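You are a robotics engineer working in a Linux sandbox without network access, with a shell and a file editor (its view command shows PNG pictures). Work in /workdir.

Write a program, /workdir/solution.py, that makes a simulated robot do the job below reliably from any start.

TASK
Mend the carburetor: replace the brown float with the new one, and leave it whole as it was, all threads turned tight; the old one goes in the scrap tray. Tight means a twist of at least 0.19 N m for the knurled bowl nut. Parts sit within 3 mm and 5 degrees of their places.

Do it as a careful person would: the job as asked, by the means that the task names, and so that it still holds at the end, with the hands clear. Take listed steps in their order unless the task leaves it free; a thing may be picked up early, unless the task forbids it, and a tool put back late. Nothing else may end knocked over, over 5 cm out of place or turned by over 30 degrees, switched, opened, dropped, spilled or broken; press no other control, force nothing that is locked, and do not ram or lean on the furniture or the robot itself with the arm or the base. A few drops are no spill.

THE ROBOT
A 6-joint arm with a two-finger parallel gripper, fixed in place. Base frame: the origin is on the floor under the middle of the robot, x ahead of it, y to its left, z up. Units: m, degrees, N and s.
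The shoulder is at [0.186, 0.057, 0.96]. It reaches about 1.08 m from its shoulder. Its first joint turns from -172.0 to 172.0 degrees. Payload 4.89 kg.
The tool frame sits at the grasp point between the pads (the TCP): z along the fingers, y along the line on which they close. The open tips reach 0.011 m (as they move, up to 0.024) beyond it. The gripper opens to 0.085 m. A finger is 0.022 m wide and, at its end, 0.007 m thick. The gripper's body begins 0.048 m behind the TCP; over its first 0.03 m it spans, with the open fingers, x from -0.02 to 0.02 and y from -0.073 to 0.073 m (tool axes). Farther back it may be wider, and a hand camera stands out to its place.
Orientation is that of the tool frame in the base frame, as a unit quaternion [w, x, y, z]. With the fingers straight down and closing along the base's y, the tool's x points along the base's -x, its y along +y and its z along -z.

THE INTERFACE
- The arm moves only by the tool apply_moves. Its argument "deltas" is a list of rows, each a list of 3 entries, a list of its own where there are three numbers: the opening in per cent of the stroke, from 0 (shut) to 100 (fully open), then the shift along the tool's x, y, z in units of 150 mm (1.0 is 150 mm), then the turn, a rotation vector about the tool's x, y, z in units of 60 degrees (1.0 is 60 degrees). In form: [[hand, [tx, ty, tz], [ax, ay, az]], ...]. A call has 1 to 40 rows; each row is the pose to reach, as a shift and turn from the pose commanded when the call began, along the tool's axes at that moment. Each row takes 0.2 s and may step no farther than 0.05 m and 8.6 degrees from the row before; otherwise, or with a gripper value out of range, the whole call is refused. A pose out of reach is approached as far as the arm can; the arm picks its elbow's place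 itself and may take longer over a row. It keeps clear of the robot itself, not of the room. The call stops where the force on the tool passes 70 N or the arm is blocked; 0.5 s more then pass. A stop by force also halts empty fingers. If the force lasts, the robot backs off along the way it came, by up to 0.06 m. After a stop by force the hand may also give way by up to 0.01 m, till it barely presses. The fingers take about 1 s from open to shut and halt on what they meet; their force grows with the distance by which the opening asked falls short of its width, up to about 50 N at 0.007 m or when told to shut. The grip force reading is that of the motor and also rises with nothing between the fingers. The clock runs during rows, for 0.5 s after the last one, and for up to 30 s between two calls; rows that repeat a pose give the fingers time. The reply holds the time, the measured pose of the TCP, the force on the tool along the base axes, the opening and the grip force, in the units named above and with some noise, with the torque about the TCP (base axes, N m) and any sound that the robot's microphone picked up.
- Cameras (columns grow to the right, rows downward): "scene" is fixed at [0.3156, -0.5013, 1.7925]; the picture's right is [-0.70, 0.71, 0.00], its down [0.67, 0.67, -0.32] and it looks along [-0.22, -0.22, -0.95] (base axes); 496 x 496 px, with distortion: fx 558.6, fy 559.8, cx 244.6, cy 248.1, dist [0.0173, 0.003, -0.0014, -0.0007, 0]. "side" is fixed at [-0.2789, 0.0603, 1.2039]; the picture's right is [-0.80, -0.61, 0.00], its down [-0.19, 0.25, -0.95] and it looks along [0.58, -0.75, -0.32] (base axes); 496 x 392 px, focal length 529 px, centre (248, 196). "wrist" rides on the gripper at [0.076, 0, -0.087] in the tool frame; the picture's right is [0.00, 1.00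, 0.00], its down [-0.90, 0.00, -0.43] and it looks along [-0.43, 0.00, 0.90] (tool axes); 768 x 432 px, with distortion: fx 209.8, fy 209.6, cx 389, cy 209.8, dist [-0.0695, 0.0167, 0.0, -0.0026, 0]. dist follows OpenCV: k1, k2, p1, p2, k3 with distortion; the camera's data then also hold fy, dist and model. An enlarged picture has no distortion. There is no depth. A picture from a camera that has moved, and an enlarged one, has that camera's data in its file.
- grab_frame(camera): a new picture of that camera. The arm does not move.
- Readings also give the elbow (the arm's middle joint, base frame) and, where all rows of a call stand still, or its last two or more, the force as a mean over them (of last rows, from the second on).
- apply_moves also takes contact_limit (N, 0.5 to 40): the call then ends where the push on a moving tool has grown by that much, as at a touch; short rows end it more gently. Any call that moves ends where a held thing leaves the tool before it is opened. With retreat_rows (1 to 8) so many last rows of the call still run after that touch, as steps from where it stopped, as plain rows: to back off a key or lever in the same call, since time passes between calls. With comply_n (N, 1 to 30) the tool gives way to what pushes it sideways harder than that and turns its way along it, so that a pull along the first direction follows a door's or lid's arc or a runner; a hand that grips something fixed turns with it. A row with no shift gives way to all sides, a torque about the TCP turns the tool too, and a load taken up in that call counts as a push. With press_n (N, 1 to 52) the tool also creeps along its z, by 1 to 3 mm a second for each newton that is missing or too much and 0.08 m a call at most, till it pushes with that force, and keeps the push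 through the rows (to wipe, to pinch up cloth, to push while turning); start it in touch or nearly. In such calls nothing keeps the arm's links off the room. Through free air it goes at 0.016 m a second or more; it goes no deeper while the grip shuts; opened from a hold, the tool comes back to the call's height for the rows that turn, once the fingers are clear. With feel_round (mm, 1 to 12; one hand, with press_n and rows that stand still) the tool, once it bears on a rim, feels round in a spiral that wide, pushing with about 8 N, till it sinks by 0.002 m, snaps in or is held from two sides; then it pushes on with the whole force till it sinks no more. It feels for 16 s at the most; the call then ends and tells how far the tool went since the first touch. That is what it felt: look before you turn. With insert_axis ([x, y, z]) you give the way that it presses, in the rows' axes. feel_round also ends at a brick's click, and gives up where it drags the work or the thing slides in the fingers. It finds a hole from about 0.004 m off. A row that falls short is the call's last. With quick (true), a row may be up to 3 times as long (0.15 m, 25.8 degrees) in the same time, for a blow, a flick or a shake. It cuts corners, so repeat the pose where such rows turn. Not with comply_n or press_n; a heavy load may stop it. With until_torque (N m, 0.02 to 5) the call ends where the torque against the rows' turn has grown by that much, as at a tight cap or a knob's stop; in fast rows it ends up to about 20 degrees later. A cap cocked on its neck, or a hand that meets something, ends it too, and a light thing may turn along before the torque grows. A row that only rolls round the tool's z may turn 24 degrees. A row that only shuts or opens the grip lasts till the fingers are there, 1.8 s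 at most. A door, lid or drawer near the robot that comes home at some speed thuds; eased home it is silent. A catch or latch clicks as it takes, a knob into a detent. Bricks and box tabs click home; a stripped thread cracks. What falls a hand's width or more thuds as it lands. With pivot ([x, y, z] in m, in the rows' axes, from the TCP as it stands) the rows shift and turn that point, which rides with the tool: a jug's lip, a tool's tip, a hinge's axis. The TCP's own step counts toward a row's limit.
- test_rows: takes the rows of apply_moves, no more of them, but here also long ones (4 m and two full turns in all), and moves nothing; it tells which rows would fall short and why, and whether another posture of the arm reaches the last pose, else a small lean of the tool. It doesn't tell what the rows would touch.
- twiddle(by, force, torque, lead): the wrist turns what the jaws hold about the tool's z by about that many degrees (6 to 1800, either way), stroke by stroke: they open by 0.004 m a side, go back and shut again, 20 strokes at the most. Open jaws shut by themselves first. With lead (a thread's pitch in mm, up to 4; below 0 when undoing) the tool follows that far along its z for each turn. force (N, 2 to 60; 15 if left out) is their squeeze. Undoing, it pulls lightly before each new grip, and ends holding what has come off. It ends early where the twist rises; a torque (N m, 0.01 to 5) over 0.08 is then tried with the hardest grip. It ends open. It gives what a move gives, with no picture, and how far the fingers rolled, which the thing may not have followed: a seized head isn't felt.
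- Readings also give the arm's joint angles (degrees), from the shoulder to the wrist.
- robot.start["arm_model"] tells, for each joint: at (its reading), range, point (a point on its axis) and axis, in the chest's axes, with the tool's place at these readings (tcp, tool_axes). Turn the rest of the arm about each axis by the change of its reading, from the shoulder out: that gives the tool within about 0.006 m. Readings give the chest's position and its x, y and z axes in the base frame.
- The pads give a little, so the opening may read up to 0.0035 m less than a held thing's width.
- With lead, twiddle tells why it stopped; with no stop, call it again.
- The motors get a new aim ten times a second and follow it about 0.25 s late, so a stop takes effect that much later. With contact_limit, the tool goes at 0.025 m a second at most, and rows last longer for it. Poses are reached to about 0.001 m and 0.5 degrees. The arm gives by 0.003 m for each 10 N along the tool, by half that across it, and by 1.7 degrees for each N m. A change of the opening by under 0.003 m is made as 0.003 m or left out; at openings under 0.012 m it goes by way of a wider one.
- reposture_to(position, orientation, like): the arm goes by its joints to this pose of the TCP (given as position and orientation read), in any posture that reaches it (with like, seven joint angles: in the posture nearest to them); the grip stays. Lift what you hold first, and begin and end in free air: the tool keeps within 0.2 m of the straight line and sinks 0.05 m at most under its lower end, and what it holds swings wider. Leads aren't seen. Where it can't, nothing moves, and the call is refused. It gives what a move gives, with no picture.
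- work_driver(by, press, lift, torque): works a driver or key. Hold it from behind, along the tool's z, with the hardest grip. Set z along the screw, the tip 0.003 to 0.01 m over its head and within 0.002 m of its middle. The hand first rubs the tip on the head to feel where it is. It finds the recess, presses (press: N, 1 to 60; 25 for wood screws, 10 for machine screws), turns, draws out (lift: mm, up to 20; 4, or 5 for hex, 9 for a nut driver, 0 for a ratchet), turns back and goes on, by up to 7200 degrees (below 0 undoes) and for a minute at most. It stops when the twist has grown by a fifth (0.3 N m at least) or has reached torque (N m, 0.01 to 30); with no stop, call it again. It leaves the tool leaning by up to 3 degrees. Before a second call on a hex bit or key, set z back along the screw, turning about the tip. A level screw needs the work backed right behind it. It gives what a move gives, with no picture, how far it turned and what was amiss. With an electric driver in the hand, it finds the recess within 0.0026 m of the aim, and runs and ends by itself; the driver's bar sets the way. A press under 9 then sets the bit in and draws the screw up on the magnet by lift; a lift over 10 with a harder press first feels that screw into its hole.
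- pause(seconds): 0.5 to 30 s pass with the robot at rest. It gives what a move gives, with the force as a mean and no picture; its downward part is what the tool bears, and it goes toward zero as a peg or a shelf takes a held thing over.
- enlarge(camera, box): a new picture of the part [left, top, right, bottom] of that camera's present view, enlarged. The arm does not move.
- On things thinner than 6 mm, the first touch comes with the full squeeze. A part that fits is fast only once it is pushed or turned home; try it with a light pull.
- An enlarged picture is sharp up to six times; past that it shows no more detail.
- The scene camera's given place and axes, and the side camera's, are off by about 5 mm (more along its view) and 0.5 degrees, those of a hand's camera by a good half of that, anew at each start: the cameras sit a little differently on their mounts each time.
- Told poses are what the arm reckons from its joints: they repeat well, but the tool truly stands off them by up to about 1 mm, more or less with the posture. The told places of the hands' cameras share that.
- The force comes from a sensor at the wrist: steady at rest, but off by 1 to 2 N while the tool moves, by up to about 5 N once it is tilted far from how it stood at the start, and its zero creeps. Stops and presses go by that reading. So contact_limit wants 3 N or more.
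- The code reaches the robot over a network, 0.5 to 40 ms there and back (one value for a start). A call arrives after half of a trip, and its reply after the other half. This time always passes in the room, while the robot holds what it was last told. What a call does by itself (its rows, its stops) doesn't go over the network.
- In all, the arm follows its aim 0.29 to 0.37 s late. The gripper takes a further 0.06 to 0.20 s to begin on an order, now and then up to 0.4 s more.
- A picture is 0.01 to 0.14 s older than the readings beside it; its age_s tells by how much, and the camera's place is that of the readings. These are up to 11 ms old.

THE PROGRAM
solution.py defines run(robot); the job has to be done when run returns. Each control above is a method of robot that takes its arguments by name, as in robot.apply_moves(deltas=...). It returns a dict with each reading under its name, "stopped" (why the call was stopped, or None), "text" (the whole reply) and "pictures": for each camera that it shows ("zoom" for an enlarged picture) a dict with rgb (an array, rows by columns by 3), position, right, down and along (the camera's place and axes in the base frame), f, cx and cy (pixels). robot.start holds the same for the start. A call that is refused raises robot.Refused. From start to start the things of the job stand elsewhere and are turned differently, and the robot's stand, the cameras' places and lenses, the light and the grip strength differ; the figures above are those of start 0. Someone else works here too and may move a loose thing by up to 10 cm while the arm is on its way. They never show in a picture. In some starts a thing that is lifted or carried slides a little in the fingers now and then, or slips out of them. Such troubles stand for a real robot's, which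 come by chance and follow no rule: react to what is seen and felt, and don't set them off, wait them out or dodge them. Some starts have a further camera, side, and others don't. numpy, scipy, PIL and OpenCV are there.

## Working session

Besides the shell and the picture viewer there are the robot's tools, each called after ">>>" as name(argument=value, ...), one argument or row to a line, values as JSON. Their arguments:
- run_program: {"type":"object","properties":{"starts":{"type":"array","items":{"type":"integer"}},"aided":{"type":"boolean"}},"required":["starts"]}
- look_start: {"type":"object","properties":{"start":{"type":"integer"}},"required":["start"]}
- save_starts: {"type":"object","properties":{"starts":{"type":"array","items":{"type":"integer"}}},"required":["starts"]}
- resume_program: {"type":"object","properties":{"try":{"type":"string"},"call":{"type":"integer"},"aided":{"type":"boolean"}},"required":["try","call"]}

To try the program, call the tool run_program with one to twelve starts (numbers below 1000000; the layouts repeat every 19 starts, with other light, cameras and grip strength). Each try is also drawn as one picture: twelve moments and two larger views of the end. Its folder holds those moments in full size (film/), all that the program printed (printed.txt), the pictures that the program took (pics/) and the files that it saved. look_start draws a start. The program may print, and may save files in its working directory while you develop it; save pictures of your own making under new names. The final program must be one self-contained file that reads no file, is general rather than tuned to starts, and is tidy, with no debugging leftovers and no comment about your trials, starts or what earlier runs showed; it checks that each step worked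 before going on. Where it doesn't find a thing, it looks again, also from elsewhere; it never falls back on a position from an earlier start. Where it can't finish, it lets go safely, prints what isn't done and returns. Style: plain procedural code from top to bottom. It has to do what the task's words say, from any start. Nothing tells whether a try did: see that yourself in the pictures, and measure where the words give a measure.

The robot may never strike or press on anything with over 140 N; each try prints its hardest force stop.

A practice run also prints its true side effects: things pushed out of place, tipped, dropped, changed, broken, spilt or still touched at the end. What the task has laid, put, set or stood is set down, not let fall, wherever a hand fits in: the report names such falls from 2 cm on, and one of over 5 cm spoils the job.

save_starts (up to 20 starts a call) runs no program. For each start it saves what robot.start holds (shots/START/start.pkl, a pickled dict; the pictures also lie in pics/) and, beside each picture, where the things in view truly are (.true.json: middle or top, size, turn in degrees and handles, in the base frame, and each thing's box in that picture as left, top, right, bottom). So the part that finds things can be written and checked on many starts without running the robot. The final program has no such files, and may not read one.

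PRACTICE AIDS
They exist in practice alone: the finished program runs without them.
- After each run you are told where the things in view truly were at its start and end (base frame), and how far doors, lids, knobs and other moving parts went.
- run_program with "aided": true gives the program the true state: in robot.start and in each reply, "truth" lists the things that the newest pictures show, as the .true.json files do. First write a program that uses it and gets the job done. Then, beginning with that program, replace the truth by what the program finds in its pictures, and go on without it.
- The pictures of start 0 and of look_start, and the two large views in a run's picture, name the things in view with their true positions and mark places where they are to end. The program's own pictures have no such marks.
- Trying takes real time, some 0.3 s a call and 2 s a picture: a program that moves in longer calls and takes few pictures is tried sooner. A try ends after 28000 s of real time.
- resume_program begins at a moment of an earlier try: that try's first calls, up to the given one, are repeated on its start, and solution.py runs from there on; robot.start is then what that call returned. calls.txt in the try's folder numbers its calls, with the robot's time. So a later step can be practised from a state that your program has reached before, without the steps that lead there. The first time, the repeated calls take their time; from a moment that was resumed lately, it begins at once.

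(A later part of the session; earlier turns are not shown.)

View /tmp/m5017.png

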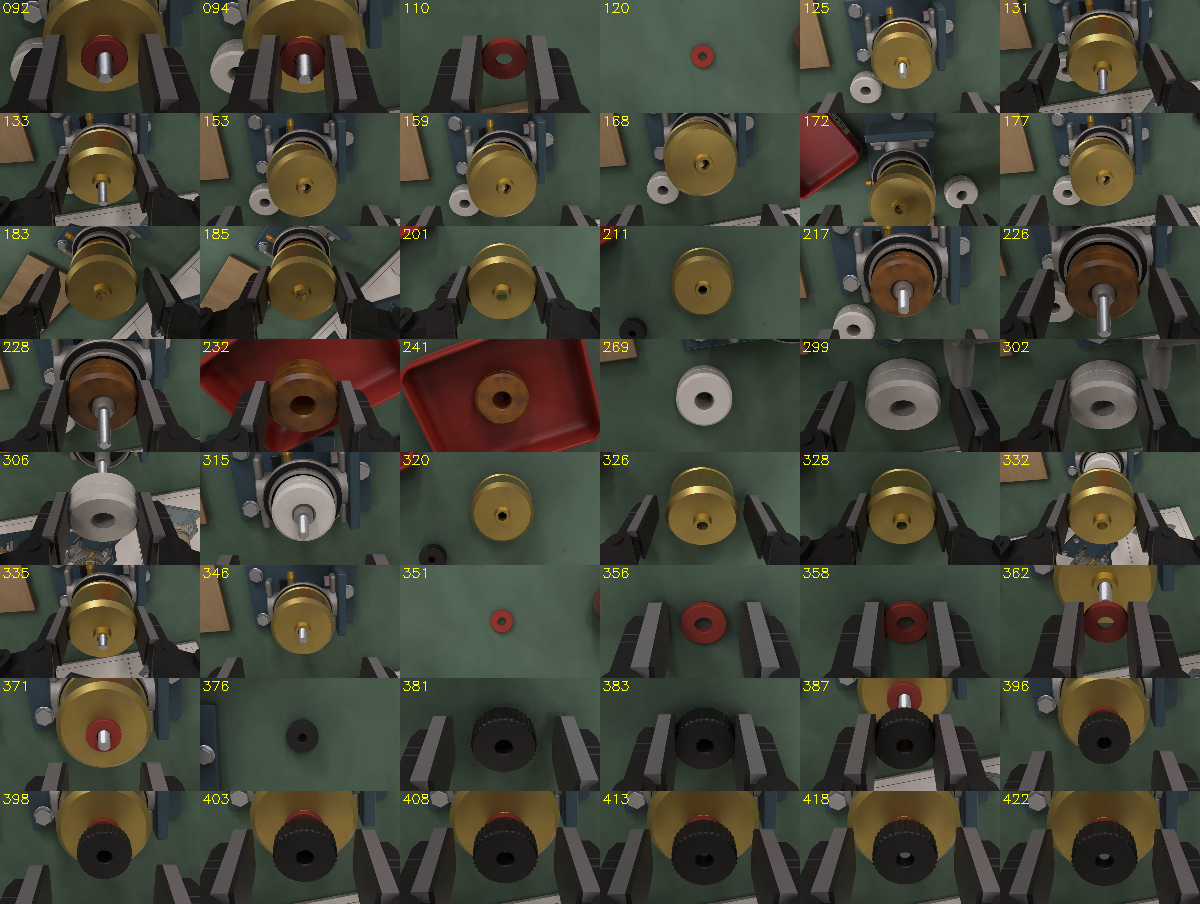

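>>> run_program(
  starts=[31000,31001,31002,31003,31004,31005,31006,31007,31008,31009,31010,31011],
)

```text
start 31000: the program ran to its end; ended at 722 s after 324 calls; force stops 0; side effects: none; picture: runs/062_start31000/film.png
truly, at the start (base frame, m): new float middle [0.934, 0.009, 0.75], turned 177.0 degrees; float bowl middle [0.875, -0.12, 0.826], turned -90.0 degrees; knurled bowl nut middle [0.875, -0.12, 0.854], turned -90.0 degrees; scrap tray top [0.875, 0.14, 0.744], turned -90.0 degrees
truly, at the end (base frame, m): new float middle [0.875, -0.119, 0.822], turned 161.0 degrees; float bowl middle [0.874, -0.12, 0.826], turned -90.0 degrees; red sealing washer middle [0.875, -0.12, 0.845], turned -90.0 degrees; knurled bowl nut middle [0.875, -0.12, 0.854], turned -142.0 degrees; brown float middle [0.873, 0.138, 0.754], turned -70.0 degrees; scrap tray top [0.875, 0.14, 0.744], turned -90.0 degrees; carburetor parts board middle [0.865, -0.315, 0.752], turned -90.0 degrees; scrap tray middle [0.875, 0.14, 0.755], turned -90.0 degrees
The carburetor is mended.

start 31001: the program ran to its end; ended at 711 s after 323 calls; force stops 0; side effects: none; picture: runs/062_start31001/film.png
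truly, at the start (base frame, m): new float middle [0.797, 0.079, 0.75], turned 134.0 degrees; float bowl middle [0.775, -0.07, 0.826], turned -90.0 degrees; red sealing washer middle [0.775, -0.07, 0.845], turned -90.0 degrees; knurled bowl nut middle [0.775, -0.07, 0.854], turned -90.0 degrees; scrap tray top [0.775, 0.19, 0.744], turned -90.0 degrees
truly, at the end (base frame, m): new float middle [0.775, -0.07, 0.822], turned 63.0 degrees; float bowl middle [0.775, -0.07, 0.826], turned -89.0 degrees; red sealing washer middle [0.775, -0.07, 0.845], turned -90.0 degrees; knurled bowl nut middle [0.775, -0.07, 0.854], turned -143.0 degrees; brown float middle [0.775, 0.188, 0.754], turned -70.0 degrees; scrap tray top [0.775, 0.19, 0.744], turned -90.0 degrees; carburetor parts board middle [0.765, -0.265, 0.752], turned -90.0 degrees; scrap tray middle [0.775, 0.19, 0.755], turned -90.0 degrees; carburetor leaflet middle [1.016, -0.095, 0.873], turned -85.0 degrees
The carburetor is mended.

start 31002: the program ran to its end; ended at 686 s after 319 calls; force stops 0; side effects: none; picture: runs/062_start31002/film.png
truly, at the start (base frame, m): new float middle [0.703, 0.015, 0.75], turned -138.0 degrees; float bowl middle [0.825, -0.17, 0.826], turned -90.0 degrees; knurled bowl nut middle [0.825, -0.17, 0.854], turned -90.0 degrees; scrap tray top [0.825, 0.09, 0.744], turned -90.0 degrees; tall flange nut middle [0.781, 0.211, 0.754], turned -90.0 degrees; scrap tray middle [0.825, 0.09, 0.755], turned -90.0 degrees
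truly, at the end (base frame, m): new float middle [0.825, -0.17, 0.822], turned -152.0 degrees; float bowl middle [0.825, -0.17, 0.826], turned -106.0 degrees; red sealing washer middle [0.825, -0.17, 0.845], turned -83.0 degrees; knurled bowl nut middle [0.825, -0.17, 0.854], turned -141.0 degrees; brown float middle [0.825, 0.091, 0.754], turned -70.0 degrees; scrap tray top [0.825, 0.09, 0.744], turned -90.0 degrees; carburetor parts board middle [0.815, -0.365, 0.752], turned -90.0 degrees; scrap tray middle [0.825, 0.09, 0.755], turned -90.0 degrees
The carburetor is mended.

start 31003: the program ran to its end; ended at 689 s after 361 calls; force stops 0; side effects: none; picture: runs/062_start31003/film.png
truly, at the start (base frame, m): new float middle [0.124, -0.948, 0.75], turned 90.0 degrees; float bowl middle [-0.02, -0.875, 0.826], turned -180.0 degrees; knurled bowl nut middle [-0.02, -0.875, 0.854], turned -180.0 degrees; scrap tray top [0.24, -0.875, 0.744], turned 180.0 degrees
truly, at the end (base frame, m): new float middle [-0.02, -0.876, 0.822], turned 96.0 degrees; float bowl middle [-0.02, -0.876, 0.826], turned -176.0 degrees; red sealing washer middle [-0.02, -0.875, 0.845], turned -177.0 degrees; knurled bowl nut middle [-0.02, -0.875, 0.854], turned 130.0 degrees; brown float middle [0.241, -0.875, 0.754], turned -163.0 degrees; scrap tray top [0.24, -0.875, 0.744], turned -180.0 degrees; carburetor parts board middle [-0.215, -0.865, 0.752], turned -180.0 degrees; scrap tray middle [0.24, -0.875, 0.755], turned -180.0 degrees; carburetor leaflet middle [-0.013, -1.117, 0.873], turned -176.0 degrees
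The carburetor is mended.

start 31004: the program ran to its end; ended at 721 s after 321 calls; force stops 0; side effects: none; picture: runs/062_start31004/film.png
truly, at the start (base frame, m): new float middle [0.698, -0.113, 0.75], turned 98.0 degrees; float bowl middle [0.825, -0.17, 0.826], turned -90.0 degrees; knurled bowl nut middle [0.825, -0.17, 0.854], turned -90.0 degrees; scrap tray top [0.762, 0.022, 0.744], turned 65.0 degrees; blue-topped workpiece middle [0.39, -0.425, 0.75], turned 180.0 degrees
truly, at the end (base frame, m): new float middle [0.825, -0.171, 0.822], turned 95.0 degrees; float bowl middle [0.825, -0.17, 0.826], turned -90.0 degrees; red sealing washer middle [0.825, -0.17, 0.845], turned -80.0 degrees; knurled bowl nut middle [0.825, -0.17, 0.854], turned -141.0 degrees; brown float middle [0.76, 0.022, 0.754], turned -75.0 degrees; scrap tray top [0.762, 0.022, 0.744], turned 65.0 degrees; scrap tray middle [0.762, 0.022, 0.755], turned 65.0 degrees; carburetor parts board middle [0.815, -0.365, 0.752], turned -90.0 degrees
The carburetor is mended.

start 31005: the program ran to its end; ended at 683 s after 318 calls; force stops 0; side effects: none; picture: runs/062_start31005/film.png
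truly, at the start (base frame, m): new float middle [0.716, -0.087, 0.75], turned 142.0 degrees; float bowl middle [0.825, -0.17, 0.826], turned -90.0 degrees; knurled bowl nut middle [0.825, -0.17, 0.854], turned -90.0 degrees; scrap tray top [0.825, 0.09, 0.744], turned -90.0 degrees; blue-topped workpiece middle [0.39, -0.425, 0.75], turned 180.0 degrees; short parallel middle [0.365, -0.52, 0.748], turned 180.0 degrees; short parallel middle [0.415, -0.52, 0.748], turned 180.0 degrees; strap clamp middle [0.393, -0.595, 0.745], turned 180.0 degrees; strap clamp middle [0.393, -0.643, 0.745], turned 180.0 degrees
truly, at the end (base frame, m): new float middle [0.825, -0.17, 0.822], turned 137.0 degrees; float bowl middle [0.825, -0.171, 0.826], turned -91.0 degrees; red sealing washer middle [0.825, -0.17, 0.845], turned -58.0 degrees; knurled bowl nut middle [0.825, -0.17, 0.854], turned -138.0 degrees; brown float middle [0.825, 0.091, 0.754], turned -70.0 degrees; scrap tray top [0.825, 0.09, 0.744], turned -90.0 degrees; carburetor parts board middle [0.815, -0.365, 0.752], turned -90.0 degrees; scrap tray middle [0.825, 0.09, 0.755], turned -90.0 degrees; carburetor leaflet middle [1.11, -0.21, 0.873], turned -78.0 degrees
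The carburetor is mended.

start 31006: the program ran to its end; ended at 718 s after 322 calls; force stops 0; side effects: none; picture: runs/062_start31006/film.png
truly, at the start (base frame, m): new float middle [0.835, 0.029, 0.75], turned 64.0 degrees; float bowl middle [0.875, -0.12, 0.826], turned -90.0 degrees; knurled bowl nut middle [0.875, -0.12, 0.854], turned -90.0 degrees; scrap tray top [0.875, 0.14, 0.744], turned -90.0 degrees
truly, at the end (base frame, m): new float middle [0.874, -0.12, 0.822], turned 8.0 degrees; float bowl middle [0.875, -0.12, 0.826], turned -90.0 degrees; red sealing washer middle [0.875, -0.12, 0.845], turned -84.0 degrees; knurled bowl nut middle [0.875, -0.12, 0.854], turned -142.0 degrees; brown float middle [0.875, 0.138, 0.754], turned -72.0 degrees; scrap tray top [0.875, 0.14, 0.744], turned -90.0 degrees; carburetor parts board middle [0.865, -0.315, 0.752], turned -90.0 degrees; scrap tray middle [0.875, 0.14, 0.755], turned -90.0 degrees; carburetor leaflet middle [1.141, -0.134, 0.873], turned -74.0 degrees
The carburetor is mended.

start 31007: the program ran to its end; ended at 713 s after 322 calls; force stops 0; side effects: none; picture: runs/062_start31007/film.png
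truly, at the start (base frame, m): new float middle [0.861, 0.04, 0.75], turned 153.0 degrees; float bowl middle [0.875, -0.07, 0.826], turned -90.0 degrees; knurled bowl nut middle [0.875, -0.07, 0.854], turned -90.0 degrees; scrap tray top [0.758, 0.082, 0.744], turned -97.0 degrees
truly, at the end (base frame, m): new float middle [0.875, -0.07, 0.822], turned -170.0 degrees; float bowl middle [0.875, -0.07, 0.826], turned -90.0 degrees; red sealing washer middle [0.875, -0.07, 0.845], turned -89.0 degrees; knurled bowl nut middle [0.875, -0.07, 0.854], turned -137.0 degrees; brown float middle [0.758, 0.08, 0.754], turned -79.0 degrees; scrap tray top [0.758, 0.082, 0.744], turned -97.0 degrees; scrap tray middle [0.758, 0.082, 0.755], turned -97.0 degrees; carburetor parts board middle [0.865, -0.265, 0.752], turned -90.0 degrees
The carburetor is mended.

start 31008: the program ran to its end; ended at 700 s after 483 calls; force stops 0; side effects: none; picture: runs/062_start31008/film.png
truly, at the start (base frame, m): new float middle [0.015, -0.598, 0.75], turned 4.0 degrees; float bowl middle [-0.02, -0.725, 0.826], turned 180.0 degrees; knurled bowl nut middle [-0.02, -0.725, 0.854], turned 180.0 degrees; scrap tray top [0.142, -0.739, 0.744], turned 57.0 degrees; carburetor parts board middle [-0.215, -0.715, 0.752], turned 180.0 degrees
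truly, at the end (base frame, m): new float middle [-0.02, -0.725, 0.822], turned 2.0 degrees; float bowl middle [-0.02, -0.725, 0.826], turned -179.0 degrees; red sealing washer middle [-0.02, -0.725, 0.845], turned -179.0 degrees; knurled bowl nut middle [-0.02, -0.725, 0.854], turned 129.0 degrees; brown float middle [0.139, -0.74, 0.754], turned -138.0 degrees; scrap tray top [0.142, -0.739, 0.744], turned 57.0 degrees; scrap tray middle [0.142, -0.739, 0.755], turned 57.0 degrees; tall flange nut middle [0.361, -0.681, 0.754], turned 180.0 degrees; bearing cup middle [0.361, -0.747, 0.761], turned 180.0 degrees; carburetor parts board middle [-0.215, -0.715, 0.752], turned 180.0 degrees; tall flange nut middle [0.417, -0.681, 0.754], turned 180.0 degrees; bearing cup middle [0.417, -0.747, 0.761], turned 180.0 degrees; carburetor leaflet middle [0.116, -1.034, 0.873], turned 165.0 degrees
The carburetor is mended.

start 31009: the program ran to its end; ended at 688 s after 360 calls; force stops 0; side effects: none; picture: runs/062_start31009/film.png
truly, at the start (base frame, m): new float middle [0.998, -0.123, 0.75], turned 71.0 degrees; float bowl middle [0.925, -0.07, 0.826], turned -90.0 degrees; knurled bowl nut middle [0.925, -0.07, 0.854], turned -90.0 degrees; scrap tray top [0.807, -0.032, 0.744], turned 122.0 degrees; blue-topped workpiece middle [0.49, -0.325, 0.75], turned 180.0 degrees; short parallel middle [0.515, -0.42, 0.748], turned 180.0 degrees; short parallel middle [0.465, -0.42, 0.748], turned 180.0 degrees
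truly, at the end (base frame, m): new float middle [0.925, -0.069, 0.822], turned 74.0 degrees; float bowl middle [0.925, -0.07, 0.826], turned -90.0 degrees; red sealing washer middle [0.925, -0.07, 0.845], turned -89.0 degrees; knurled bowl nut middle [0.925, -0.07, 0.854], turned -137.0 degrees; brown float middle [0.805, -0.033, 0.754], turned -88.0 degrees; scrap tray top [0.807, -0.032, 0.744], turned 122.0 degrees; scrap tray middle [0.807, -0.032, 0.755], turned 122.0 degrees; carburetor parts board middle [0.915, -0.265, 0.752], turned -90.0 degrees; carburetor leaflet middle [1.174, -0.123, 0.873], turned -81.0 degrees
The carburetor is mended.

start 31010: the program ran to its end; ended at 710 s after 321 calls; force stops 0; side effects: none; picture: runs/062_start31010/film.png
truly, at the start (base frame, m): new float middle [0.9, -0.073, 0.75], turned 72.0 degrees; float bowl middle [0.875, -0.22, 0.826], turned -90.0 degrees; knurled bowl nut middle [0.875, -0.22, 0.854], turned -90.0 degrees; scrap tray top [0.754, -0.083, 0.744], turned 31.0 degrees
truly, at the end (base frame, m): new float middle [0.875, -0.22, 0.822], turned 60.0 degrees; float bowl middle [0.875, -0.22, 0.826], turned -91.0 degrees; red sealing washer middle [0.875, -0.22, 0.845], turned -84.0 degrees; knurled bowl nut middle [0.875, -0.22, 0.854], turned -143.0 degrees; brown float middle [0.752, -0.083, 0.754], turned -112.0 degrees; scrap tray top [0.754, -0.083, 0.744], turned 31.0 degrees; scrap tray middle [0.754, -0.083, 0.755], turned 31.0 degrees; carburetor parts board middle [0.865, -0.415, 0.752], turned -90.0 degrees; carburetor leaflet middle [1.146, -0.266, 0.873], turned -99.0 degrees
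The carburetor is mended.

start 31011: the program ran to its end; ended at 739 s after 339 calls; force stops 0; side effects: none; picture: runs/062_start31011/film.png
truly, at the start (base frame, m): new float middle [0.883, -0.028, 0.75], turned -57.0 degrees; float bowl middle [0.775, -0.07, 0.826], turned -90.0 degrees; knurled bowl nut middle [0.775, -0.07, 0.854], turned -90.0 degrees; scrap tray top [0.775, 0.19, 0.744], turned -90.0 degrees; scrap tray middle [0.775, 0.19, 0.755], turned -90.0 degrees; tall flange nut middle [0.731, 0.311, 0.754], turned -90.0 degrees
truly, at the end (base frame, m): new float middle [0.775, -0.07, 0.822], turned -57.0 degrees; float bowl middle [0.775, -0.07, 0.826], turned -90.0 degrees; red sealing washer middle [0.775, -0.069, 0.845], turned -88.0 degrees; knurled bowl nut middle [0.775, -0.07, 0.854], turned -141.0 degrees; brown float middle [0.776, 0.188, 0.754], turned -70.0 degrees; scrap tray top [0.775, 0.19, 0.744], turned -90.0 degrees; carburetor parts board middle [0.765, -0.265, 0.752], turned -90.0 degrees; scrap tray middle [0.775, 0.19, 0.755], turned -90.0 degrees
The carburetor is mended.
```

>>> run_program(
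  starts=[412340,412341,412342,412343,412344,412345,412346,412347,412348,412349,412350,412351],
)

```text
start 412340: the program ran to its end; ended at 711 s after 319 calls; force stops 0; side effects: none; picture: runs/063_start412340/film.png
truly, at the start (base frame, m): new float middle [0.9, -0.073, 0.75], turned 72.0 degrees; float bowl middle [0.875, -0.22, 0.826], turned -90.0 degrees; knurled bowl nut middle [0.875, -0.22, 0.854], turned -90.0 degrees; scrap tray top [0.754, -0.083, 0.744], turned 31.0 degrees
truly, at the end (base frame, m): new float middle [0.874, -0.22, 0.822], turned 61.0 degrees; float bowl middle [0.874, -0.22, 0.826], turned -91.0 degrees; red sealing washer middle [0.875, -0.221, 0.845], turned -84.0 degrees; knurled bowl nut middle [0.875, -0.22, 0.854], turned -142.0 degrees; brown float middle [0.752, -0.082, 0.754], turned -111.0 degrees; scrap tray top [0.754, -0.083, 0.744], turned 31.0 degrees; scrap tray middle [0.754, -0.083, 0.755], turned 31.0 degrees; carburetor parts board middle [0.865, -0.415, 0.752], turned -90.0 degrees; carburetor leaflet middle [1.146, -0.266, 0.873], turned -99.0 degrees
The carburetor is mended.

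start 412341: the program ran to its end; ended at 691 s after 324 calls; force stops 0; side effects: none; picture: runs/063_start412341/film.png
truly, at the start (base frame, m): new float middle [0.883, -0.028, 0.75], turned -57.0 degrees; float bowl middle [0.775, -0.07, 0.826], turned -90.0 degrees; knurled bowl nut middle [0.775, -0.07, 0.854], turned -90.0 degrees; scrap tray top [0.775, 0.19, 0.744], turned -90.0 degrees; blue-topped workpiece middle [0.34, -0.325, 0.75], turned 180.0 degrees; short parallel middle [0.365, -0.42, 0.748], turned 180.0 degrees
truly, at the end (base frame, m): new float middle [0.774, -0.07, 0.822], turned -46.0 degrees; float bowl middle [0.775, -0.07, 0.826], turned -89.0 degrees; red sealing washer middle [0.775, -0.07, 0.845], turned -87.0 degrees; knurled bowl nut middle [0.775, -0.07, 0.854], turned -139.0 degrees; brown float middle [0.775, 0.188, 0.754], turned -69.0 degrees; scrap tray top [0.775, 0.19, 0.744], turned -90.0 degrees; carburetor parts board middle [0.765, -0.265, 0.752], turned -90.0 degrees; scrap tray middle [0.775, 0.19, 0.755], turned -90.0 degrees
The carburetor is mended.

start 412342: the program ran to its end; ended at 691 s after 319 calls; force stops 0; side effects: none; picture: runs/063_start412342/film.png
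truly, at the start (base frame, m): new float middle [0.669, 0.035, 0.75], turned -4.0 degrees; float bowl middle [0.775, -0.17, 0.826], turned -90.0 degrees; knurled bowl nut middle [0.775, -0.17, 0.854], turned -90.0 degrees; scrap tray top [0.775, 0.09, 0.744], turned -90.0 degrees
truly, at the end (base frame, m): new float middle [0.775, -0.17, 0.822], turned -21.0 degrees; float bowl middle [0.776, -0.17, 0.826], turned -90.0 degrees; red sealing washer middle [0.775, -0.17, 0.845], turned -89.0 degrees; knurled bowl nut middle [0.775, -0.17, 0.854], turned -141.0 degrees; brown float middle [0.775, 0.092, 0.754], turned -69.0 degrees; scrap tray top [0.775, 0.09, 0.744], turned -90.0 degrees; carburetor parts board middle [0.765, -0.365, 0.752], turned -90.0 degrees; scrap tray middle [0.775, 0.09, 0.755], turned -90.0 degrees; carburetor leaflet middle [1.004, -0.106, 0.873], turned -101.0 degrees
The carburetor is mended.

start 412343: the program ran to its end; ended at 677 s after 318 calls; force stops 0; side effects: none; picture: runs/063_start412343/film.png
truly, at the start (base frame, m): new float middle [0.711, -0.023, 0.75], turned 172.0 degrees; float bowl middle [0.825, -0.17, 0.826], turned -90.0 degrees; knurled bowl nut middle [0.825, -0.17, 0.854], turned -90.0 degrees; scrap tray top [0.825, 0.09, 0.744], turned -90.0 degrees; blue-topped workpiece middle [0.39, -0.425, 0.75], turned 180.0 degrees; short parallel middle [0.415, -0.52, 0.748], turned 180.0 degrees; short parallel middle [0.365, -0.52, 0.748], turned 180.0 degrees; strap clamp middle [0.393, -0.595, 0.745], turned 180.0 degrees; strap clamp middle [0.393, -0.643, 0.745], turned 180.0 degrees; tall step block middle [0.435, -0.695, 0.762], turned 180.0 degrees; tall step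 block middle [0.355, -0.695, 0.762], turned 180.0 degrees
truly, at the end (base frame, m): new float middle [0.825, -0.171, 0.822], turned 162.0 degrees; float bowl middle [0.825, -0.17, 0.826], turned -90.0 degrees; red sealing washer middle [0.825, -0.17, 0.845], turned -66.0 degrees; knurled bowl nut middle [0.825, -0.17, 0.854], turned -138.0 degrees; brown float middle [0.825, 0.088, 0.754], turned -70.0 degrees; scrap tray top [0.825, 0.09, 0.744], turned -90.0 degrees; carburetor parts board middle [0.815, -0.365, 0.752], turned -90.0 degrees; scrap tray middle [0.825, 0.09, 0.755], turned -90.0 degrees; carburetor leaflet middle [1.123, -0.191, 0.873], turned -77.0 degrees
The carburetor is mended.

start 412344: the program ran to its end; ended at 710 s after 408 calls; force stops 0; side effects: none; picture: runs/063_start412344/film.png
truly, at the start (base frame, m): new float middle [0.089, -0.857, 0.75], turned 98.0 degrees; float bowl middle [-0.02, -0.825, 0.826], turned 180.0 degrees; knurled bowl nut middle [-0.02, -0.825, 0.854], turned 180.0 degrees; scrap tray top [0.24, -0.825, 0.744], turned 180.0 degrees; carburetor parts board middle [-0.215, -0.815, 0.752], turned 180.0 degrees
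truly, at the end (base frame, m): new float middle [-0.02, -0.825, 0.822], turned 165.0 degrees; float bowl middle [-0.02, -0.825, 0.826], turned -179.0 degrees; red sealing washer middle [-0.02, -0.825, 0.845], turned -179.0 degrees; knurled bowl nut middle [-0.02, -0.825, 0.854], turned 126.0 degrees; brown float middle [0.238, -0.825, 0.754], turned -162.0 degrees; scrap tray top [0.24, -0.825, 0.744], turned 180.0 degrees; carburetor parts board middle [-0.215, -0.815, 0.752], turned 180.0 degrees; scrap tray middle [0.24, -0.825, 0.755], turned 180.0 degrees
The carburetor is mended.

start 412345: the program ran to its end; ended at 712 s after 459 calls; force stops 0; side effects: none; picture: runs/063_start412345/film.png
truly, at the start (base frame, m): new float middle [0.105, -0.64, 0.75], turned 63.0 degrees; float bowl middle [-0.02, -0.775, 0.826], turned -180.0 degrees; knurled bowl nut middle [-0.02, -0.775, 0.854], turned -180.0 degrees; scrap tray top [0.109, -0.82, 0.744], turned -179.0 degrees; tall flange nut middle [0.417, -0.731, 0.754], turned -180.0 degrees; tall flange nut middle [0.361, -0.731, 0.754], turned -180.0 degrees; tall flange nut middle [0.473, -0.731, 0.754], turned -180.0 degrees
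truly, at the end (base frame, m): new float middle [-0.019, -0.775, 0.822], turned 53.0 degrees; float bowl middle [-0.02, -0.775, 0.826], turned -176.0 degrees; red sealing washer middle [-0.02, -0.775, 0.845], turned -178.0 degrees; knurled bowl nut middle [-0.02, -0.775, 0.854], turned 126.0 degrees; brown float middle [0.109, -0.82, 0.754], turned -170.0 degrees; scrap tray top [0.109, -0.82, 0.744], turned -179.0 degrees; scrap tray middle [0.109, -0.82, 0.755], turned -179.0 degrees; carburetor parts board middle [-0.215, -0.765, 0.752], turned -180.0 degrees
The carburetor is mended.

start 412346: the program ran to its end; ended at 721 s after 338 calls; force stops 0; side effects: none; picture: runs/063_start412346/film.png
truly, at the start (base frame, m): new float middle [0.754, -0.194, 0.75], turned 155.0 degrees; float bowl middle [0.875, -0.22, 0.826], turned -90.0 degrees; red sealing washer middle [0.875, -0.22, 0.845], turned -90.0 degrees; knurled bowl nut middle [0.875, -0.22, 0.854], turned -90.0 degrees; scrap tray top [0.916, -0.079, 0.744], turned -99.0 degrees; tall flange nut middle [0.831, 0.329, 0.754], turned -90.0 degrees; tall flange nut middle [0.831, 0.273, 0.754], turned -90.0 degrees
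truly, at the end (base frame, m): new float middle [0.875, -0.22, 0.822], turned 152.0 degrees; float bowl middle [0.875, -0.22, 0.826], turned -99.0 degrees; red sealing washer middle [0.875, -0.22, 0.845], turned -84.0 degrees; knurled bowl nut middle [0.875, -0.22, 0.854], turned -140.0 degrees; brown float middle [0.914, -0.078, 0.754], turned -80.0 degrees; scrap tray top [0.916, -0.079, 0.744], turned -99.0 degrees; scrap tray middle [0.916, -0.079, 0.755], turned -99.0 degrees; carburetor parts board middle [0.865, -0.415, 0.752], turned -90.0 degrees
The float bowl slipped out of the fingers.
The carburetor is mended.

start 412347: the program ran to its end; ended at 816 s after 372 calls; force stops 0; side effects: none; picture: runs/063_start412347/film.png
truly, at the start (base frame, m): new float middle [0.791, 0.064, 0.75], turned -23.0 degrees; float bowl middle [0.825, -0.07, 0.826], turned -90.0 degrees; red sealing washer middle [0.825, -0.07, 0.845], turned -90.0 degrees; knurled bowl nut middle [0.825, -0.07, 0.854], turned -90.0 degrees; scrap tray top [0.825, 0.19, 0.744], turned -90.0 degrees; tall flange nut middle [0.781, 0.311, 0.754], turned -90.0 degrees; tall flange nut middle [0.781, 0.367, 0.754], turned -90.0 degrees; tall flange nut middle [0.781, 0.423, 0.754], turned -90.0 degrees; tall flange nut middle [0.781, 0.479, 0.754], turned -90.0 degrees; bearing cup middle [0.847, 0.311, 0.761], turned -90.0 degrees; joint parts board middle [0.815, 0.395, 0.747], turned -90.0 degrees; bearing cup middle [0.847, 0.367, 0.761], turned -90.0 degrees
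truly, at the end (base frame, m): new float middle [0.825, -0.07, 0.822], turned -33.0 degrees; float bowl middle [0.825, -0.07, 0.826], turned -83.0 degrees; red sealing washer middle [0.824, -0.07, 0.845], turned -88.0 degrees; knurled bowl nut middle [0.825, -0.07, 0.854], turned -139.0 degrees; brown float middle [0.825, 0.188, 0.754], turned -71.0 degrees; scrap tray top [0.825, 0.19, 0.744], turned -90.0 degrees; carburetor parts board middle [0.815, -0.265, 0.752], turned -90.0 degrees; scrap tray middle [0.825, 0.19, 0.755], turned -90.0 degrees
The float bowl slipped out of the fingers.
The float bowl slipped out of the fingers.
The float bowl slipped out of the fingers.
The carburetor is mended.

start 412348: the program ran to its end; ended at 680 s after 310 calls; force stops 0; side effects: none; picture: runs/063_start412348/film.png
truly, at the start (base frame, m): new float middle [0.7, 0.0, 0.75], turned -46.0 degrees; float bowl middle [0.875, -0.12, 0.826], turned -90.0 degrees; knurled bowl nut middle [0.875, -0.12, 0.854], turned -90.0 degrees; scrap tray top [0.875, 0.14, 0.744], turned -90.0 degrees
truly, at the end (base frame, m): new float middle [0.875, -0.119, 0.822], turned -54.0 degrees; float bowl middle [0.876, -0.12, 0.826], turned -89.0 degrees; red sealing washer middle [0.875, -0.12, 0.845], turned -91.0 degrees; knurled bowl nut middle [0.875, -0.12, 0.854], turned -139.0 degrees; brown float middle [0.874, 0.139, 0.754], turned -71.0 degrees; scrap tray top [0.875, 0.14, 0.744], turned -90.0 degrees; carburetor parts board middle [0.865, -0.315, 0.752], turned -90.0 degrees; scrap tray middle [0.875, 0.14, 0.755], turned -90.0 degrees; carburetor leaflet middle [1.153, -0.184, 0.873], turned -104.0 degrees
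The carburetor is mended.

start 412349: the program ran to its end; ended at 707 s after 329 calls; force stops 0; side effects: none; picture: runs/063_start412349/film.png
truly, at the start (base frame, m): new float middle [0.934, 0.009, 0.75], turned 177.0 degrees; float bowl middle [0.875, -0.12, 0.826], turned -90.0 degrees; knurled bowl nut middle [0.875, -0.12, 0.854], turned -90.0 degrees; scrap tray top [0.875, 0.14, 0.744], turned -90.0 degrees
truly, at the end (base frame, m): new float middle [0.875, -0.12, 0.822], turned 168.0 degrees; float bowl middle [0.875, -0.12, 0.826], turned -89.0 degrees; red sealing washer middle [0.875, -0.12, 0.845], turned -89.0 degrees; knurled bowl nut middle [0.875, -0.12, 0.854], turned -143.0 degrees; brown float middle [0.876, 0.141, 0.754], turned -72.0 degrees; scrap tray top [0.875, 0.14, 0.744], turned -90.0 degrees; carburetor parts board middle [0.865, -0.315, 0.752], turned -90.0 degrees; scrap tray middle [0.875, 0.14, 0.755], turned -90.0 degrees
The carburetor is mended.

start 412350: the program ran to its end; ended at 743 s after 337 calls; force stops 0; side effects: none; picture: runs/063_start412350/film.png
truly, at the start (base frame, m): new float middle [0.797, 0.079, 0.75], turned 134.0 degrees; float bowl middle [0.775, -0.07, 0.826], turned -90.0 degrees; knurled bowl nut middle [0.775, -0.07, 0.854], turned -90.0 degrees; scrap tray top [0.775, 0.19, 0.744], turned -90.0 degrees; scrap tray middle [0.775, 0.19, 0.755], turned -90.0 degrees; tall flange nut middle [0.731, 0.311, 0.754], turned -90.0 degrees; bearing cup middle [0.797, 0.311, 0.761], turned -90.0 degrees; tall flange nut middle [0.731, 0.367, 0.754], turned -90.0 degrees; bearing cup middle [0.797, 0.367, 0.761], turned -90.0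 degrees; tall flange nut middle [0.731, 0.423, 0.754], turned -90.0 degrees; joint parts board middle [0.765, 0.395, 0.747], turned -90.0 degrees
truly, at the end (base frame, m): new float middle [0.774, -0.07, 0.822], turned 63.0 degrees; float bowl middle [0.774, -0.07, 0.826], turned -93.0 degrees; red sealing washer middle [0.774, -0.07, 0.845], turned -88.0 degrees; knurled bowl nut middle [0.775, -0.07, 0.854], turned -140.0 degrees; brown float middle [0.775, 0.188, 0.754], turned -69.0 degrees; scrap tray top [0.775, 0.19, 0.744], turned -90.0 degrees; carburetor parts board middle [0.765, -0.265, 0.752], turned -90.0 degrees; scrap tray middle [0.775, 0.19, 0.755], turned -90.0 degrees; carburetor leaflet middle [1.016, -0.095, 0.873], turned -85.0 degrees
The carburetor is mended.

start 412351: the program ran to its end; ended at 707 s after 320 calls; force stops 0; side effects: none; picture: runs/063_start412351/film.png
truly, at the start (base frame, m): new float middle [0.703, 0.015, 0.75], turned -138.0 degrees; float bowl middle [0.825, -0.17, 0.826], turned -90.0 degrees; knurled bowl nut middle [0.825, -0.17, 0.854], turned -90.0 degrees; scrap tray top [0.825, 0.09, 0.744], turned -90.0 degrees
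truly, at the end (base frame, m): new float middle [0.825, -0.17, 0.822], turned -152.0 degrees; float bowl middle [0.825, -0.17, 0.826], turned -91.0 degrees; red sealing washer middle [0.825, -0.17, 0.845], turned -90.0 degrees; knurled bowl nut middle [0.825, -0.17, 0.854], turned -141.0 degrees; brown float middle [0.825, 0.09, 0.754], turned -70.0 degrees; scrap tray top [0.825, 0.09, 0.744], turned -90.0 degrees; carburetor parts board middle [0.815, -0.365, 0.752], turned -90.0 degrees; scrap tray middle [0.825, 0.09, 0.755], turned -90.0 degrees
The carburetor is mended.
```

```bash
cd /workdir; cmp solution.py dev/main.py && cmp solution.py runs/063_start412351/solution.py && echo same; for d in runs/059_* runs/061_* runs/062_* runs/063_*; do n=$(grep -c slipped $d/printed.txt); m=$(grep -c "is mended" $d/printed.txt); echo "$n $m"; done | awk '{t++; if($1>0)s++; n+=$1; m+=$2} END {print t" tries, "m" mended, "s" with slips, "n" slips"}'; grep -n -i "truth\|open(\|pickle\|imwrite\|start [0-9]" solution.py
```

```text
same
48 tries, 48 mended, 12 with slips, 16 slips
```

View /workdir/runs/063_start412347/film.png

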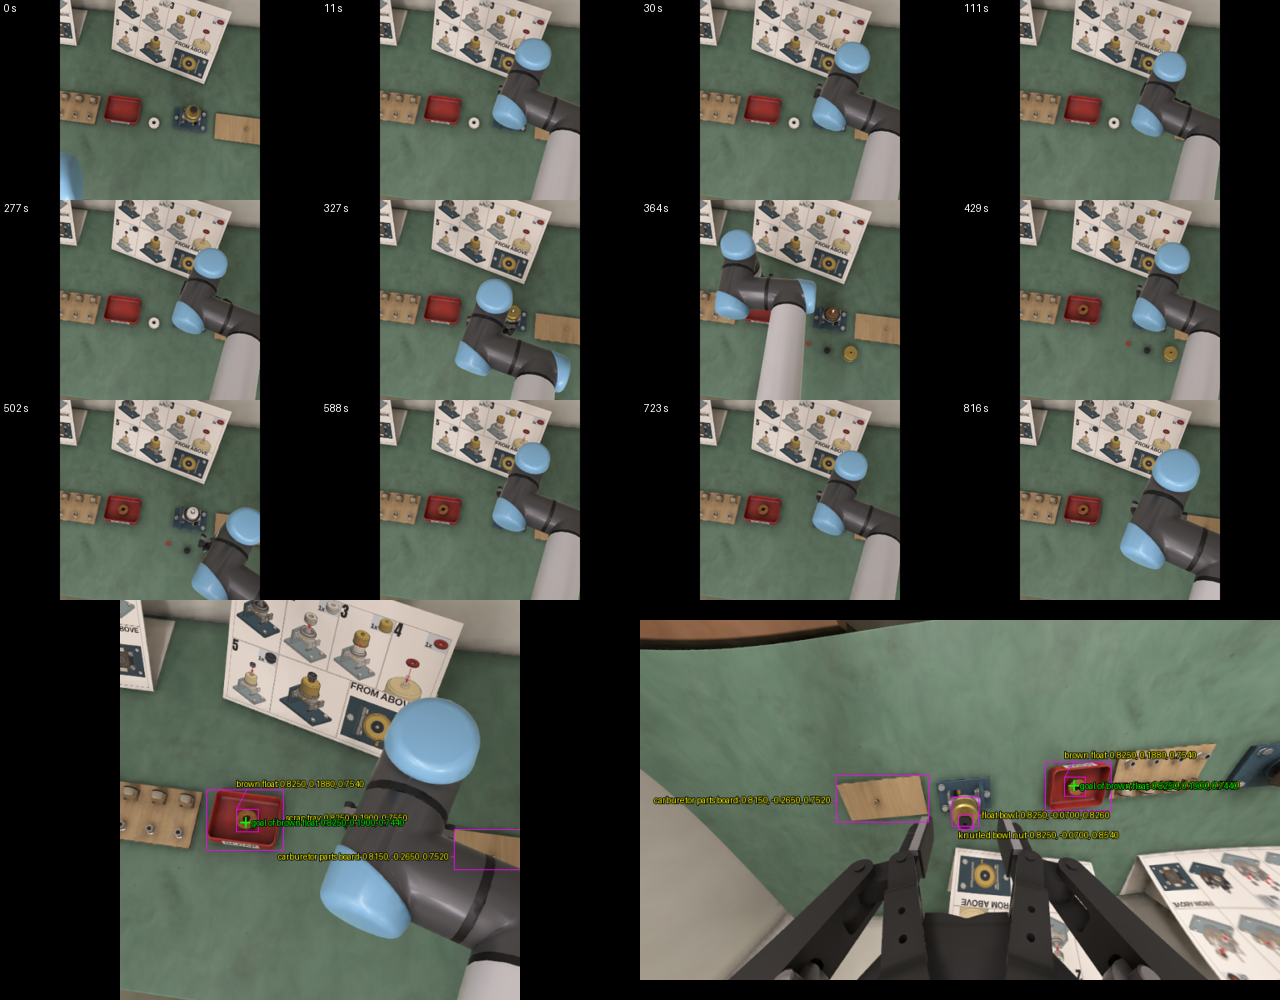

